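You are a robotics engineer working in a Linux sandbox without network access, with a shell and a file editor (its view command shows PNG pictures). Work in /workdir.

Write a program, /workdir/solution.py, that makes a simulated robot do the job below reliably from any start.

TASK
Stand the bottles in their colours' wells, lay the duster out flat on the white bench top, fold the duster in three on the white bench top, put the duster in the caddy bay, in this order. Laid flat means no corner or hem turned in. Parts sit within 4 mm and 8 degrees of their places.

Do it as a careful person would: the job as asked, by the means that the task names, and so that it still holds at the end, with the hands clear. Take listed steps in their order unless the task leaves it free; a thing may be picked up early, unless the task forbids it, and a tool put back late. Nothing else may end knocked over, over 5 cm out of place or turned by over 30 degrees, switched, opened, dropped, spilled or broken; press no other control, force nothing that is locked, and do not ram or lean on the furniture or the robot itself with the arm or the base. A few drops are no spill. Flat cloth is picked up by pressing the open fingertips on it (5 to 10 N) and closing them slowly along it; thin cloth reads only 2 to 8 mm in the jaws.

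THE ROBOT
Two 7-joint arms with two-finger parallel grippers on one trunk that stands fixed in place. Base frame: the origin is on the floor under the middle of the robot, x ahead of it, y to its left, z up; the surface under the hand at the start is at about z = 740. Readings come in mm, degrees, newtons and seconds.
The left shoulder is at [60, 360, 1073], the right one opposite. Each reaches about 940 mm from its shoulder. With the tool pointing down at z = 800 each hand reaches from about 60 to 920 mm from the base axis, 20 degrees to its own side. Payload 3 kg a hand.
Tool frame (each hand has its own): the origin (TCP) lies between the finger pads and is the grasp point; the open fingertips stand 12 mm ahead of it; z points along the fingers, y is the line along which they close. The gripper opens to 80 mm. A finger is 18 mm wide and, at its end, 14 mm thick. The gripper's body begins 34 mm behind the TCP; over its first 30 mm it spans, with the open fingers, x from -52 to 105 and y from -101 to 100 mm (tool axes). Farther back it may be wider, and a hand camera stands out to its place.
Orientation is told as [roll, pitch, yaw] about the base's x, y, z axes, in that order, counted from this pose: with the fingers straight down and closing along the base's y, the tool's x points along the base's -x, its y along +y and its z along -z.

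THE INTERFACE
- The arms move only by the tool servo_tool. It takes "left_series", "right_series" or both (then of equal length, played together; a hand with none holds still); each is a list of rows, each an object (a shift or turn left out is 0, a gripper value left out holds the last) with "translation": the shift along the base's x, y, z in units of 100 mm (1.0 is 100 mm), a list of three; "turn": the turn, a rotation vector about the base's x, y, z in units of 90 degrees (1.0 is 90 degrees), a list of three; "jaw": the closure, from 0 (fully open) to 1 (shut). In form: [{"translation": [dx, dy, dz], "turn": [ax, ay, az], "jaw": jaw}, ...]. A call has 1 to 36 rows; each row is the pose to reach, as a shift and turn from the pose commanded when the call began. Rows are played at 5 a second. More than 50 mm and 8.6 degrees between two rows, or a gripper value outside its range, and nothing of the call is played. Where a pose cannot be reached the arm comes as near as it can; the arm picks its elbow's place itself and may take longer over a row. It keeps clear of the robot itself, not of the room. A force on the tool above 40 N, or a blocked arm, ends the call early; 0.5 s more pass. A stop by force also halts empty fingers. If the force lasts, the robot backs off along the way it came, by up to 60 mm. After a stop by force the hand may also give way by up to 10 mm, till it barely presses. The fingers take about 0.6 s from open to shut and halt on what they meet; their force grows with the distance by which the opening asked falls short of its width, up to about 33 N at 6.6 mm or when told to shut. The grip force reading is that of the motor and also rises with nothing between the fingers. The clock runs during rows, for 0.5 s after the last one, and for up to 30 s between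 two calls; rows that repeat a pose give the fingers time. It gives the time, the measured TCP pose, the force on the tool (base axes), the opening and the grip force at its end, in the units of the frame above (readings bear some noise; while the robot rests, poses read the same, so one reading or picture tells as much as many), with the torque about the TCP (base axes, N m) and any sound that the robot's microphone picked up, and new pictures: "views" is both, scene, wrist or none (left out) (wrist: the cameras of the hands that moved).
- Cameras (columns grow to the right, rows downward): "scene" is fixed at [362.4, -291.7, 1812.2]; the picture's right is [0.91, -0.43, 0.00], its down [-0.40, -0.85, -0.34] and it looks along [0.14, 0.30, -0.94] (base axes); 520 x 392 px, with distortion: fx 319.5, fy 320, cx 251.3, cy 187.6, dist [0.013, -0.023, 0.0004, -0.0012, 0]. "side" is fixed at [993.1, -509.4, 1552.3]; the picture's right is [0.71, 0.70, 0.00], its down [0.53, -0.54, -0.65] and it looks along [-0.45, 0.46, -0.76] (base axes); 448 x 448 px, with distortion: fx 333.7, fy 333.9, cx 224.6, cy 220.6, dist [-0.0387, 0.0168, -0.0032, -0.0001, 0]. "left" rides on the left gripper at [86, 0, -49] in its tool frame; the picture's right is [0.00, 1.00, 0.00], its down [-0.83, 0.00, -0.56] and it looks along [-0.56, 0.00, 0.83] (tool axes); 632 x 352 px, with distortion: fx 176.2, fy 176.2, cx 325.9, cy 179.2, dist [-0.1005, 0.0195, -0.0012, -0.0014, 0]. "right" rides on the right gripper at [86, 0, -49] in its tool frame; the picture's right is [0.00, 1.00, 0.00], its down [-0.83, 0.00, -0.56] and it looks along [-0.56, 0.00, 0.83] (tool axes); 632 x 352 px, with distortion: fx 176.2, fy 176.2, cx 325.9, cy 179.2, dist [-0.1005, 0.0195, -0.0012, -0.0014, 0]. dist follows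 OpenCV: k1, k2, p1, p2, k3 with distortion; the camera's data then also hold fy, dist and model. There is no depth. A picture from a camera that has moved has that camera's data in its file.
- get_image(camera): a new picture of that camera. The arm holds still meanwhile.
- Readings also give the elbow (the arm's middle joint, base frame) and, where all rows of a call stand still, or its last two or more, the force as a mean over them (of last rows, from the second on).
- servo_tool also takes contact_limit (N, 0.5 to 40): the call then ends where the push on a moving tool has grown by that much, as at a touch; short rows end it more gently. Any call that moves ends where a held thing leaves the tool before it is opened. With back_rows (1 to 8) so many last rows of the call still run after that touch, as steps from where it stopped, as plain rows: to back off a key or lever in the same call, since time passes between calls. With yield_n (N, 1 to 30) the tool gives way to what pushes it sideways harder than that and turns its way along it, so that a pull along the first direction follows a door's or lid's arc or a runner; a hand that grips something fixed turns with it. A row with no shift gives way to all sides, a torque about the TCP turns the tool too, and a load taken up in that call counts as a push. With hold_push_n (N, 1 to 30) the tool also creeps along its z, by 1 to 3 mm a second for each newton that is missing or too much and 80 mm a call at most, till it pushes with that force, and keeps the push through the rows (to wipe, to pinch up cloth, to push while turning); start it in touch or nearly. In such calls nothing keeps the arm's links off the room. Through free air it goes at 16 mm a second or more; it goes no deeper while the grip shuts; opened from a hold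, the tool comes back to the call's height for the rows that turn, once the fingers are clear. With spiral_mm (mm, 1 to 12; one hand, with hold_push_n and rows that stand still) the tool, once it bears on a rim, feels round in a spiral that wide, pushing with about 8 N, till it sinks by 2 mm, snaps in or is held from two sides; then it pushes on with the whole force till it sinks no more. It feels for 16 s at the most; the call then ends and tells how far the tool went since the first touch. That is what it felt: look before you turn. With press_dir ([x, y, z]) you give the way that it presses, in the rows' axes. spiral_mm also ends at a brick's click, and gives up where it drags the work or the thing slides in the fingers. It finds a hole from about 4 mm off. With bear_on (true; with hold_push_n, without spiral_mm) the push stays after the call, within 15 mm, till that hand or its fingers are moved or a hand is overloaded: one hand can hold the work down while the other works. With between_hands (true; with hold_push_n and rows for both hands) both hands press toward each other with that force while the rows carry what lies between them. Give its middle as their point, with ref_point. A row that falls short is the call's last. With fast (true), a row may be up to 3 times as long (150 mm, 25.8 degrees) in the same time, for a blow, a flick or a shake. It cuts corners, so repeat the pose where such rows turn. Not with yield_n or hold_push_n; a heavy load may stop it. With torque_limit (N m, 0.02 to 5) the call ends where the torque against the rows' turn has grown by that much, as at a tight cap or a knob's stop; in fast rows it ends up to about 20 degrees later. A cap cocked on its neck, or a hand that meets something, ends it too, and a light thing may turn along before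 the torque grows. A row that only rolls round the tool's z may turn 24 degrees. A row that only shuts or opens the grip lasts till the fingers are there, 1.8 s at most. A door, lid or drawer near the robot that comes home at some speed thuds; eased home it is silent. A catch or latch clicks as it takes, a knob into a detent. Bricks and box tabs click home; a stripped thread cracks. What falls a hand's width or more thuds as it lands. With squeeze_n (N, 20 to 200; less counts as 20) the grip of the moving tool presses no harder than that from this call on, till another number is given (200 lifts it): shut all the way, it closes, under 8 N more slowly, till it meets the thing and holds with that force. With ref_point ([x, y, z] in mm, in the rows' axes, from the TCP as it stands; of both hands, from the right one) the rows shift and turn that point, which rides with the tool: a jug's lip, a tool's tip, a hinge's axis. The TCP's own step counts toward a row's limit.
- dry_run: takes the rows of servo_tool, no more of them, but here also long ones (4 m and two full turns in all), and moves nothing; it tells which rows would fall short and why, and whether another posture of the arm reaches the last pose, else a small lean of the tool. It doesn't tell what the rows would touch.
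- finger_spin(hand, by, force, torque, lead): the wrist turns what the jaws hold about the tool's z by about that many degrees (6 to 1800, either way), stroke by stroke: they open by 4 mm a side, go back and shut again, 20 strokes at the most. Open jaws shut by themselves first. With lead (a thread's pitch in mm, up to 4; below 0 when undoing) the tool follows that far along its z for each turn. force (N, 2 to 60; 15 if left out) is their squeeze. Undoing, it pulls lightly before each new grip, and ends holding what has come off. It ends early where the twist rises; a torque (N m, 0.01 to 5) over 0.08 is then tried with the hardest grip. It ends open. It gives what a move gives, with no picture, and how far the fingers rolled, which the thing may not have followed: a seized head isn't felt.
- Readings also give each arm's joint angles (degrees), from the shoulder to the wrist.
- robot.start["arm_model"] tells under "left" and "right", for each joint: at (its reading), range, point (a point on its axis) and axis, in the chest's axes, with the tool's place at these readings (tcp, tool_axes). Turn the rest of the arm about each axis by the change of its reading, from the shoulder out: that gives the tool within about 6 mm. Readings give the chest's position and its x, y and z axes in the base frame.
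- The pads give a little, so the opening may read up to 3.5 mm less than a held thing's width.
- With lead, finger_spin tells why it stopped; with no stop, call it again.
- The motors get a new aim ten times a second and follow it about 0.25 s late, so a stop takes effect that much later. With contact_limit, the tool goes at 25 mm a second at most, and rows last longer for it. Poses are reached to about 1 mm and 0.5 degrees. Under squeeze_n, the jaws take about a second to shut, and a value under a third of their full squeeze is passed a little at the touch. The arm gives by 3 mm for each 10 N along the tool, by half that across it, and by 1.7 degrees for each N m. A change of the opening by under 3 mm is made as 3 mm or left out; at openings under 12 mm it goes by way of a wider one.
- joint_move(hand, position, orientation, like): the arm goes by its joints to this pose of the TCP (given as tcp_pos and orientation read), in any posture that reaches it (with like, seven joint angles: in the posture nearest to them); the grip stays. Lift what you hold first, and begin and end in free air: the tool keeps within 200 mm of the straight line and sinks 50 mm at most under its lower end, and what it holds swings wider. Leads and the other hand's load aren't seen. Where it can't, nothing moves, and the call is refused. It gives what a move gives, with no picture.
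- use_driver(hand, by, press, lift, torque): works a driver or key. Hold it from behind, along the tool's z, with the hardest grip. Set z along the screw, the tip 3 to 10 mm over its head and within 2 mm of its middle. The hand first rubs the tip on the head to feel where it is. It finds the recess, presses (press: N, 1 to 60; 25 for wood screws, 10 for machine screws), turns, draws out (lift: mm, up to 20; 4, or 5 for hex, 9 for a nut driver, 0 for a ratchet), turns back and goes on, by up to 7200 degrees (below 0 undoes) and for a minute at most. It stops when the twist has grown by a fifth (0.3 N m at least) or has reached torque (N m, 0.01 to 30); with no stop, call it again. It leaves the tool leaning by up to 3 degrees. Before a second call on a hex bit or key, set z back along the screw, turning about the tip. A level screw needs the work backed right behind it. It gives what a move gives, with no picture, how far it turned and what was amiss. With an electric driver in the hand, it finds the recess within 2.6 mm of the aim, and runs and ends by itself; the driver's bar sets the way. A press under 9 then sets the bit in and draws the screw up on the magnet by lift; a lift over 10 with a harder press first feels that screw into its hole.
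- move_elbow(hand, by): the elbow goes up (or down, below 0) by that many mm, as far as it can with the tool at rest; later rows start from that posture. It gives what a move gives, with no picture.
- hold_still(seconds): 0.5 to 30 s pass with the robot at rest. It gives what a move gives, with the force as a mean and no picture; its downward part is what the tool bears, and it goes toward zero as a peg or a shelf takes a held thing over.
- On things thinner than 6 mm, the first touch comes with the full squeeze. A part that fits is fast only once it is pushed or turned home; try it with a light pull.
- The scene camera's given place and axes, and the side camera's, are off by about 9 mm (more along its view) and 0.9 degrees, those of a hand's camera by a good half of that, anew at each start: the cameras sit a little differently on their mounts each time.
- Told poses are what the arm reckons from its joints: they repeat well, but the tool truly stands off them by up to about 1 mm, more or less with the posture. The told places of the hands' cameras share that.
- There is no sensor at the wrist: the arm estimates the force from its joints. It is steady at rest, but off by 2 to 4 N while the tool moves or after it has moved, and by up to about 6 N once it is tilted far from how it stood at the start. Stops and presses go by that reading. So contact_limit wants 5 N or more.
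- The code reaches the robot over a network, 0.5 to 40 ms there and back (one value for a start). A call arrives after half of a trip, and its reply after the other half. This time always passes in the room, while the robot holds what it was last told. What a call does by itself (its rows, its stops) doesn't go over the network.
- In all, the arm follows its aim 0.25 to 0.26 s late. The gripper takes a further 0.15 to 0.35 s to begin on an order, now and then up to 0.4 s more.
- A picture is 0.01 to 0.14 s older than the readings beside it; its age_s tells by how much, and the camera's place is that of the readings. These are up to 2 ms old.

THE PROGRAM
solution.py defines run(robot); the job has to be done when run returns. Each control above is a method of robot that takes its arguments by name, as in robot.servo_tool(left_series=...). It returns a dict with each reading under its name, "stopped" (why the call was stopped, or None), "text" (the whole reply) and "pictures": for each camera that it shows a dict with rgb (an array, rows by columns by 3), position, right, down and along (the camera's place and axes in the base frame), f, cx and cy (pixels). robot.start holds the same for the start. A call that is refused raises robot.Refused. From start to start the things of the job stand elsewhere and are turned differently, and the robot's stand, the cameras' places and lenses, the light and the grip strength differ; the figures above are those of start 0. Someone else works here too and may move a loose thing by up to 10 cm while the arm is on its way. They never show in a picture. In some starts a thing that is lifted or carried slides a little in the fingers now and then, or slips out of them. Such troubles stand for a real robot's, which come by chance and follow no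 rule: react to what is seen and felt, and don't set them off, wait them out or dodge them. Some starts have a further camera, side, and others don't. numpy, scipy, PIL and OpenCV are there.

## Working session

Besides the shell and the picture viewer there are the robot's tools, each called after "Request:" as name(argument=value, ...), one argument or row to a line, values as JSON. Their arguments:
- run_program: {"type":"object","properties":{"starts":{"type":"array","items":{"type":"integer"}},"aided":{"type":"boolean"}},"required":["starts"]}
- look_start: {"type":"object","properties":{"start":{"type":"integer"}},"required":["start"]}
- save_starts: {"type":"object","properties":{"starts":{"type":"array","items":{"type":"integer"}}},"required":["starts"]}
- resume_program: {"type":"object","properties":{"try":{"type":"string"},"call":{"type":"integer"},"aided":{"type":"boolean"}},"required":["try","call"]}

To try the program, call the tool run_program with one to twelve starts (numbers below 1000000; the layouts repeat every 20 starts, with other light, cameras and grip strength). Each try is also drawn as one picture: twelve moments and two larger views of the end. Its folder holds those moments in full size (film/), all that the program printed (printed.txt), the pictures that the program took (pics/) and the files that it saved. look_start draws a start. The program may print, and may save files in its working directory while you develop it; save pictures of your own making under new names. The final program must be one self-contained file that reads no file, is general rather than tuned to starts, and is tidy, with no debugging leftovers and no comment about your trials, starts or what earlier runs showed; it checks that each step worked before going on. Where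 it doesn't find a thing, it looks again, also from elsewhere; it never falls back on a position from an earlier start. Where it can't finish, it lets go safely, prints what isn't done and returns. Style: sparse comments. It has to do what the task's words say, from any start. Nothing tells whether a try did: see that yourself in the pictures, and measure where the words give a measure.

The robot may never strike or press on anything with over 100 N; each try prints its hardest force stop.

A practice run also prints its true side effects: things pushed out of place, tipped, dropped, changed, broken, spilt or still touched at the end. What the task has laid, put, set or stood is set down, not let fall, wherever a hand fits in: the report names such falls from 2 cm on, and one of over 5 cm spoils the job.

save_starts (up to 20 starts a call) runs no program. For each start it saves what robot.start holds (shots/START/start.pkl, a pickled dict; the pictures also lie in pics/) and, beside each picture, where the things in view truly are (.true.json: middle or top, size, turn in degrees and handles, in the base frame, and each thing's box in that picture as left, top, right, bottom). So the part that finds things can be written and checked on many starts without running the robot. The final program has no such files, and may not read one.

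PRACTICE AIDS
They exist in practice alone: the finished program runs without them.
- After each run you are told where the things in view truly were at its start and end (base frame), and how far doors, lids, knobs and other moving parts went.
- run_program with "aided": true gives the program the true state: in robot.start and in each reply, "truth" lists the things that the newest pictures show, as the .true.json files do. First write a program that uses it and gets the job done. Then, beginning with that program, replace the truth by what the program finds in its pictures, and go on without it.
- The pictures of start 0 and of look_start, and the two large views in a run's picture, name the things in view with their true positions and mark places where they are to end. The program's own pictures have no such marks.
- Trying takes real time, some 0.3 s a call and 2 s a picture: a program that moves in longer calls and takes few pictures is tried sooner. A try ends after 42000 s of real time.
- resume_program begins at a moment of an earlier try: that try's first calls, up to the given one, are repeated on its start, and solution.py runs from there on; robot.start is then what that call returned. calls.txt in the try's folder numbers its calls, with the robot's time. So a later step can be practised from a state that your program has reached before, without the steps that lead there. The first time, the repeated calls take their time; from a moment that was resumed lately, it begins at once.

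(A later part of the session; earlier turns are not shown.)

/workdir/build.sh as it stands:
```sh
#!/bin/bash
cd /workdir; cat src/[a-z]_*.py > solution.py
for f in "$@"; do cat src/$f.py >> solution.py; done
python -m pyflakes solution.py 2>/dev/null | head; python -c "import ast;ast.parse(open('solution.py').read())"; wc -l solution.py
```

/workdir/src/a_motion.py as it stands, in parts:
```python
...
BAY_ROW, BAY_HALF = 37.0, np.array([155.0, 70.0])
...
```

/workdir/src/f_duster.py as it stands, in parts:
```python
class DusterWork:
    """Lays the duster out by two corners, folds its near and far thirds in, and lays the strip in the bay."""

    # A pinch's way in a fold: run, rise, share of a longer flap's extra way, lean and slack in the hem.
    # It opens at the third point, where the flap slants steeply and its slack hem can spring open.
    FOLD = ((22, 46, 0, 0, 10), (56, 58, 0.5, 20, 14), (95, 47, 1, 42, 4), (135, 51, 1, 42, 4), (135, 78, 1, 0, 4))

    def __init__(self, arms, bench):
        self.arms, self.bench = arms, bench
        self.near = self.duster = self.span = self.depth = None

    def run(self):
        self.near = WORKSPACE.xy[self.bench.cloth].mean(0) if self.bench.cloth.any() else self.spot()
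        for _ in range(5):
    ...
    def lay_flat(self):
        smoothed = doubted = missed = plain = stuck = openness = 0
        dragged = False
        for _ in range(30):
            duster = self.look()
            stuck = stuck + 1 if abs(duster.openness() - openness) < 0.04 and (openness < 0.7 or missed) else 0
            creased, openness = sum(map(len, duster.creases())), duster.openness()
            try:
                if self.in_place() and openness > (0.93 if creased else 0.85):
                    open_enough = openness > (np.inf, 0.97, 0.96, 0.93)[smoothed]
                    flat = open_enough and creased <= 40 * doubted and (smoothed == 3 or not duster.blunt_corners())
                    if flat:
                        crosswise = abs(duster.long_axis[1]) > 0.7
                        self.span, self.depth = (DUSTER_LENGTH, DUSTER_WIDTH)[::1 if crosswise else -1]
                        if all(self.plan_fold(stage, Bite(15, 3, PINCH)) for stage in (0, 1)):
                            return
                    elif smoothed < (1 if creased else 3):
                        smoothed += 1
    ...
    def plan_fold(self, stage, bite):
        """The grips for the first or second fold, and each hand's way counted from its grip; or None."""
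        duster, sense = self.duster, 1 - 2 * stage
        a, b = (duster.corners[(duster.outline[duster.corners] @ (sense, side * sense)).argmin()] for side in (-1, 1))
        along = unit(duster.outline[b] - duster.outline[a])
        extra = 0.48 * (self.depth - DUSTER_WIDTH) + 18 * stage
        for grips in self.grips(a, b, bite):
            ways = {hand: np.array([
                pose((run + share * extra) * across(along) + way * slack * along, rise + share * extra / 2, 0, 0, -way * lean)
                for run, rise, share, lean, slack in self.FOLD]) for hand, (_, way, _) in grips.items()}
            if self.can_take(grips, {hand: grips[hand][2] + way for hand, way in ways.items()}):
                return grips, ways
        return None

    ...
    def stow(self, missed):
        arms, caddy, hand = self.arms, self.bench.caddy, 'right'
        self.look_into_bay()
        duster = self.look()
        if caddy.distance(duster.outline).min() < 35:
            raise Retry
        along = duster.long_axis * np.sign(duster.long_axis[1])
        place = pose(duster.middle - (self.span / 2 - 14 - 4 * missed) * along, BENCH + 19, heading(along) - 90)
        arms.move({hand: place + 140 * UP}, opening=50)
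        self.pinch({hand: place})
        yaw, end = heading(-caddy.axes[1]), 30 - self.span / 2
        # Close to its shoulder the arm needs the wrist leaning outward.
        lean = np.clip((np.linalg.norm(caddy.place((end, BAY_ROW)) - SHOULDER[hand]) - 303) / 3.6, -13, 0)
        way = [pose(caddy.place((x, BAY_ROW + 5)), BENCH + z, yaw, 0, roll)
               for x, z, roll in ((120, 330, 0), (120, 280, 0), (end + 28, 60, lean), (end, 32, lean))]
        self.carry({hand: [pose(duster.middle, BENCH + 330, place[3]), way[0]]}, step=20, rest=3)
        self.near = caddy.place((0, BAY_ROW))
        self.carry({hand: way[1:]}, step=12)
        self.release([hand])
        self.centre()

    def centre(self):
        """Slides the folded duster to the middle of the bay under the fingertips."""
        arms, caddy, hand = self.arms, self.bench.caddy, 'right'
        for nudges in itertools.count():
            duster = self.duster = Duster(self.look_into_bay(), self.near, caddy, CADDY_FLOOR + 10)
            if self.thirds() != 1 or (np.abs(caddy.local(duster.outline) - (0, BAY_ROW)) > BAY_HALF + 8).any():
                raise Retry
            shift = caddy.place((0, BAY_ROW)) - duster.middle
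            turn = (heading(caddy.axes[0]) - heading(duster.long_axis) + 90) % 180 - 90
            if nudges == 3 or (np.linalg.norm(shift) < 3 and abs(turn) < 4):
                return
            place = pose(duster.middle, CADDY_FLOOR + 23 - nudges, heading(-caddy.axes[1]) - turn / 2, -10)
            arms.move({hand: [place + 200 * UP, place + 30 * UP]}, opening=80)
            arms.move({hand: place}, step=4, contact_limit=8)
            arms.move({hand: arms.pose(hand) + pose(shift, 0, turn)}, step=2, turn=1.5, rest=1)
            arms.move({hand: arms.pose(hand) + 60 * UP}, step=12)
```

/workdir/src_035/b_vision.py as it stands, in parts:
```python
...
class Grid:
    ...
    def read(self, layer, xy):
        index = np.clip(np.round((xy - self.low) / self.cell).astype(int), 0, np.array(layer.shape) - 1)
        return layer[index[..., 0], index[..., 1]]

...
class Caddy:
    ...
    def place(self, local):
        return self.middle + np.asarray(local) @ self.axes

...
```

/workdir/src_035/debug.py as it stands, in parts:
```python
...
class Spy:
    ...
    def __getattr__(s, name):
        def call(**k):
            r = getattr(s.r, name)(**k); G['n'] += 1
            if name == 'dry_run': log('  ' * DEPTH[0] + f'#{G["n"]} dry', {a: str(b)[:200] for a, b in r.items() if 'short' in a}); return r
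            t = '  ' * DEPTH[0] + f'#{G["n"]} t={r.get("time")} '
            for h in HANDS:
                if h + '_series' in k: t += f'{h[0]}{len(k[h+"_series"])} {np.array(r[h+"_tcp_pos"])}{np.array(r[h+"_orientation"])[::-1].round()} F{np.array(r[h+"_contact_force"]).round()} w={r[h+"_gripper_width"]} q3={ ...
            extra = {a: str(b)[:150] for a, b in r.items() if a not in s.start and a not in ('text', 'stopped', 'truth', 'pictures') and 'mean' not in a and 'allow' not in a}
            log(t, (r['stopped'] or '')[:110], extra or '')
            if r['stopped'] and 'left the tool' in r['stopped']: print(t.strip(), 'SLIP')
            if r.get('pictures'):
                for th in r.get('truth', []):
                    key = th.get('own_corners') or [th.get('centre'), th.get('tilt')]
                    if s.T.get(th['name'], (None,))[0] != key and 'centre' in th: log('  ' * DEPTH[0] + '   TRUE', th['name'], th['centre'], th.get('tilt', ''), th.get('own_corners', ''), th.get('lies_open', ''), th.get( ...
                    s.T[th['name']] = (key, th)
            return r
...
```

View /workdir/v/a.png

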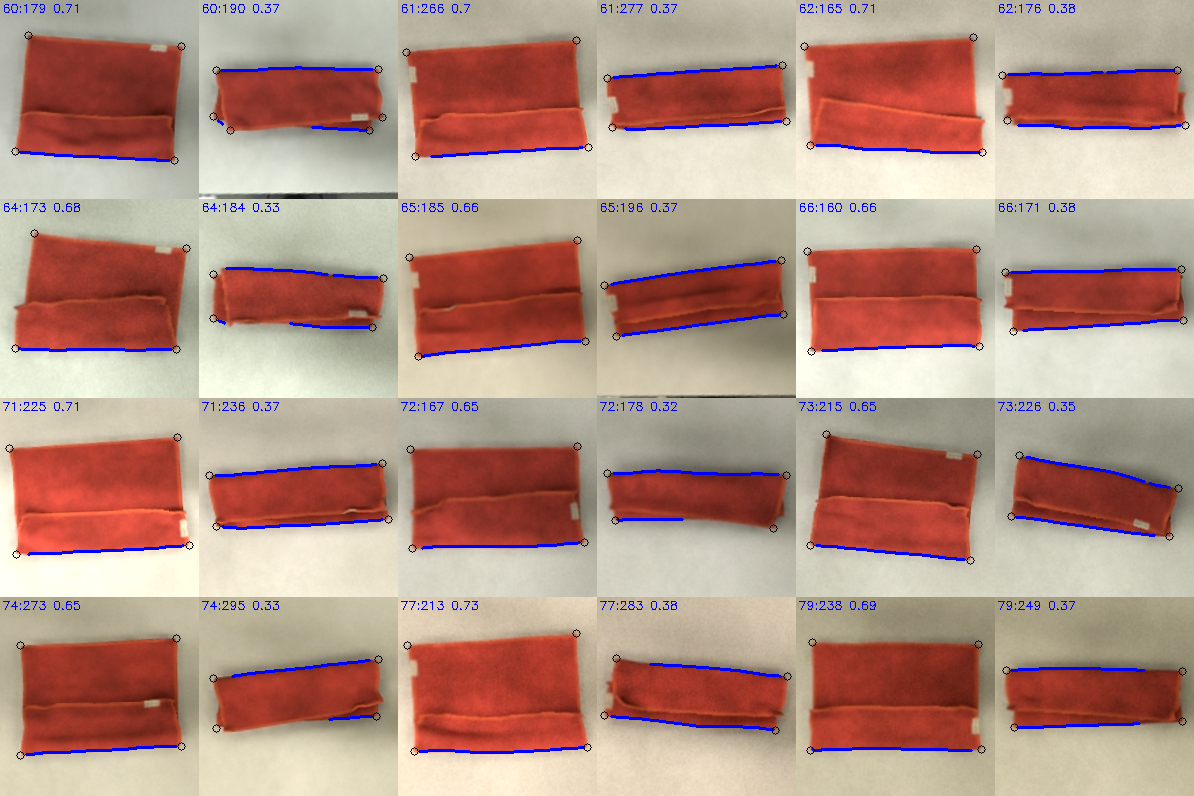

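```bash
cd /workdir; sed -i "s/and 'allow' not in a}/and 'allow' not in a and 'stop' not in a}/" src/debug.py; sed -i "s/{'stops so far[^}]*}//" runs/044_start{65,79}/log.txt; grep -m2 "passed its limit" runs/044_start79/log.txt | cut -c1-200; awk '/^ *#15 /,/^ *#20 /' runs/044_start79/log.txt | sed 's/^ *//' | grep -v route | cut -c1-170; sed -n '/def approach/,/def let_go/p' src/e_bottles.py | head -130
```

```text
    #18 t=50.5 r26 [ 359.8 -474.2  911.8][0. 0. 0.] F[-2.  0.  0.] w=10.0 q3=-22  stopped in row 11 (right hand): the force on the tool passed its limit at 40 N (the readings are from after th 
#15 t=44.0 r21 [ 355.6 -233.2  943.1][-0.  0. -0.] F[ 0.  1. -4.] w=26.7 q3=2   
TRUE air freshener bottle [356.0, -233.0, 888.0] 0   
in_hand[right,green]
in_hand -> <green [ 356.2 -233.2  939.4] ax[0. 0.] q=0.91>
carry -> <green [ 356.2 -233.2  939.4] ax[0. 0.] q=0.91>
carry[right,green,[ 358.2 -388.9],0]
#16 t=46.3 r7 [ 358.  -388.2  942.9][0. 0. 0.] F[-0.  2. -2.] w=26.7 q3=-12   
TRUE air freshener bottle [359.0, -388.0, 887.0] 0   
in_hand[right,green]
in_hand -> <green [ 358.4 -387.9  939.4] ax[0. 0.] q=0.90>
carry -> <green [ 358.4 -387.9  939.4] ax[0. 0.] q=0.90>
fit_well[[V16r],green,[ 358.5 -473.9]] -> [ 358.6 -473.6]
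#17 t=47.9 r5 [ 358.1 -473.3  934.9][0. 0. 0.] F[-2.  0. -1.] w=26.7 q3=-21   
#18 t=50.5 r26 [ 359.8 -474.2  911.8][0. 0. 0.] F[-2.  0.  0.] w=10.0 q3=-22  stopped in row 11 (right hand): the force on the tool passed its limit at 40 N (the readings
!! Retry  in insert:996 call 18
let_go[]
#19 t=51.5 r36 [ 360.  -474.3  911.8][0. 0. 0.] F[-2.  1. -1.] w=10.0 q3=-22  stopped in row 2 (right hand): the force on the tool changed by as much as was asked; the co
#20 t=53.1 r1 [ 360.  -474.3  911.8][0. 0. 0.] F[-2.  1. -2.] w=54.1 q3=-22   
    def approach(self, hand, xy, yaw, pitch):
        """Waypoints to a place over the bottles; long ways lead past the leaflet on the robot's side."""
        here, goal = self.arms.pose(hand), pose(xy, HOVER_Z, yaw, pitch)
        way = [self.arms.raised(hand, max(here[2], HOVER_Z))]
        if abs(goal[1] - here[1]) > 250:
            x = min(goal[0], self.bench.edge + 380)
            way.append(pose((x, goal[1] - 30 * np.sign(goal[1] - here[1])), HOVER_Z + 15, yaw, pitch))
        return way + [goal]

    def pick(self, hand, bottle, yaw, pitch):
        """Grips the cap; tells whether it did, or found that the bottle stands elsewhere by now."""
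        arms, bench, colour = self.arms, self.bench, bottle.colour
        views = bench.look({hand: self.approach(hand, bottle.cap, yaw, pitch)}, opening=64)
        self.track(views)
        xy = bench.bottles[colour].cap[:2]
        seen = Bottle(colour, at_height(xy, bench.floor(xy) + CAP_HEIGHT)).fitted(views, STANDING)
        if seen.quality < 0.5:
            raise Retry
        bench.bottles[colour] = seen
        if np.linalg.norm(seen.cap[:2] - bottle.cap[:2]) > 12:
            return False
        grip = pose(seen.cap, seen.cap[2], yaw, pitch)
        arms.move({hand: grip + 43 * UP})
        if not arms.move({hand: grip}, step=5, contact_limit=8, rest=1, views='wrist'):
            raise Retry
        seen = seen.fitted([bench.view(hand)], STANDING)
        if seen.quality < 0.5 or np.linalg.norm(seen.cap - grip[:3]) > 12:
            raise Retry
        if np.linalg.norm(seen.cap - arms.pose(hand)[:3]) > 1.5:
            arms.move({hand: pose(seen.cap, seen.cap[2], yaw, pitch)}, step=5)
        self.grip(hand, 27)
        return True

    def track(self, views):
        """Looks for the standing bottles that aren't in these views where they were."""
        for colour, bottle in self.bench.bottles.items():
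            if bottle and bottle.upright() and not self.seated(colour):
                if bottle.fitted(views, STANDING, (1,)).quality < 0.5:
                    found = find_bottle(views, colour, Grid(bottle.cap[:2] - 150, bottle.cap[:2] + 150, 3.0))
                    if found and found.quality > 0.7:
                        self.bench.bottles[colour] = found

    def grip(self, hand, width):
        self.arms.stay([hand], opening=0, squeeze_n=200)
        if abs(self.arms.width(hand) - width) > 7:
            raise Retry

    def shift(self, hand, way, **options):
        if not self.arms.move({hand: way}, **options) or self.arms.width(hand) < 18:
            raise Retry

    def carry(self, hand, colour, goal, yaw):
        """Carries the held bottle as low as the things in its way allow; gives it as it then hangs."""
        here = self.arms.pose(hand)
        for lift in (16, 72, 180):
            way = self.bench.route(hand, here[:2], goal, self.bench.clearance(lift, colour))
            if way is not None and (lift > 60 or self.bench.caddy.distance(here[:2]) > 0):
                break
        else:
            way = [here, goal]
        z = BENCH + CAP_HEIGHT + lift
        poses = [pose(here, z, *here[3:])] + [pose(xy, z, yaw, here[4]) for xy in way[1:]]
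        self.shift(hand, poses, step=[20] + [32] * (len(way) - 1), rest=1, views='wrist')
        return self.in_hand(hand, colour)

    def in_hand(self, hand, colour):
        views, expected = [self.bench.view(hand)], Bottle(colour, self.arms.pose(hand)[:3])
        held = expected.fitted(views, (4, 4, 10, 10, 10), (5, 3, 2, 1))
        if held.quality < 0.5:
            raise Retry
        return held if held.lean() > 2 else expected.fitted(views, (3, 3, 8, 0, 0))

    def has_slid(self, hand, held):
        return held.lean() > 3 or (np.abs(held.cap - self.arms.pose(hand)[:3]) > (4, 4, 7)).any()

    def standing_pose(self, hand, held, foot):
        """The hand's pose in which the bottle that it holds stands upright on that foot."""
        here = self.arms.pose(hand)
        righting = Rotation.align_vectors([(0, 0, 1)], [held.axis])[0]
        yaw, pitch, roll = (righting * Rotation.from_euler('ZYX', here[3:], degrees=True)).as_euler('ZYX', degrees=True)
        return np.r_[foot + righting.apply(here[:3] - held.at(0)), wrist_yaw(hand, yaw), pitch, roll]

    def set_down(self, hand, held):
        foot = at_height(held.cap, BENCH)
        goal = self.standing_pose(hand, held, foot)
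        self.shift(hand, goal + 7 * UP, step=20)
        self.arms.move({hand: goal - 10 * UP}, step=1.5, contact_limit=5)
        self.release(hand)
        self.bench.bottles[held.colour] = Bottle(held.colour, foot + (0, 0, CAP_HEIGHT))

    def release(self, hand):
        arms = self.arms
        arms.stay([hand], opening=min(max(arms.width(hand) + 22, 54), 80))
        here = arms.pose(hand)
        back = here - np.r_[45 * tool_axes(here)[:, 2], 0, 0, 0]
        arms.move({hand: [back, pose(back, max(back[2], HOVER_Z + 10), *here[3:])]}, step=25, rest=1)

    def let_go(self):
```

```bash
cd /workdir; cat > dev/sub.py <<'EOF'
def sub(f, pairs):
    f='/workdir/src/'+f; s=open(f).read()
    for a,b in pairs:
        assert s.count(a)==1,(a,s.count(a))
        s=s.replace(a,b)
    open(f,'w').write(s)
EOF
cd dev; python - <<'EOF'
from sub import sub
sub('f_duster.py',[
('(56, 58, 0.5, 20, 14), (95, 47, 1, 42, 4), (135, 51, 1, 42, 4), (135, 78, 1, 0, 4)','(60, 59, 0.5, 20, 14), (103, 48, 1, 42, 4), (143, 52, 1, 42, 4), (143, 78, 1, 0, 4)'),
('+ 18 * stage','+ 16 * stage'),
('(np.inf, 0.97, 0.96, 0.93)','(np.inf, 0.985, 0.97, 0.94)'),
('''        arms, caddy, hand = self.arms, self.bench.caddy, 'right'
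        for nudges in itertools.count():
''','''        arms, caddy, hand, first = self.arms, self.bench.caddy, 'right', None
        for nudges in itertools.count():
'''),
('''            shift = caddy.place((0, BAY_ROW)) - duster.middle
''','''            first, shift = first or duster, caddy.place((3, BAY_ROW + 1)) - duster.middle
'''),
('if nudges == 3 or (np','if nudges == 3 or duster.width > first.width + 5 or (np'),
('CADDY_FLOOR + 23 - nudges,','CADDY_FLOOR + 21.5 - nudges / 2,'),
])
EOF
cd ..; ./build.sh debug run_all
```

```text
1595 solution.py
```

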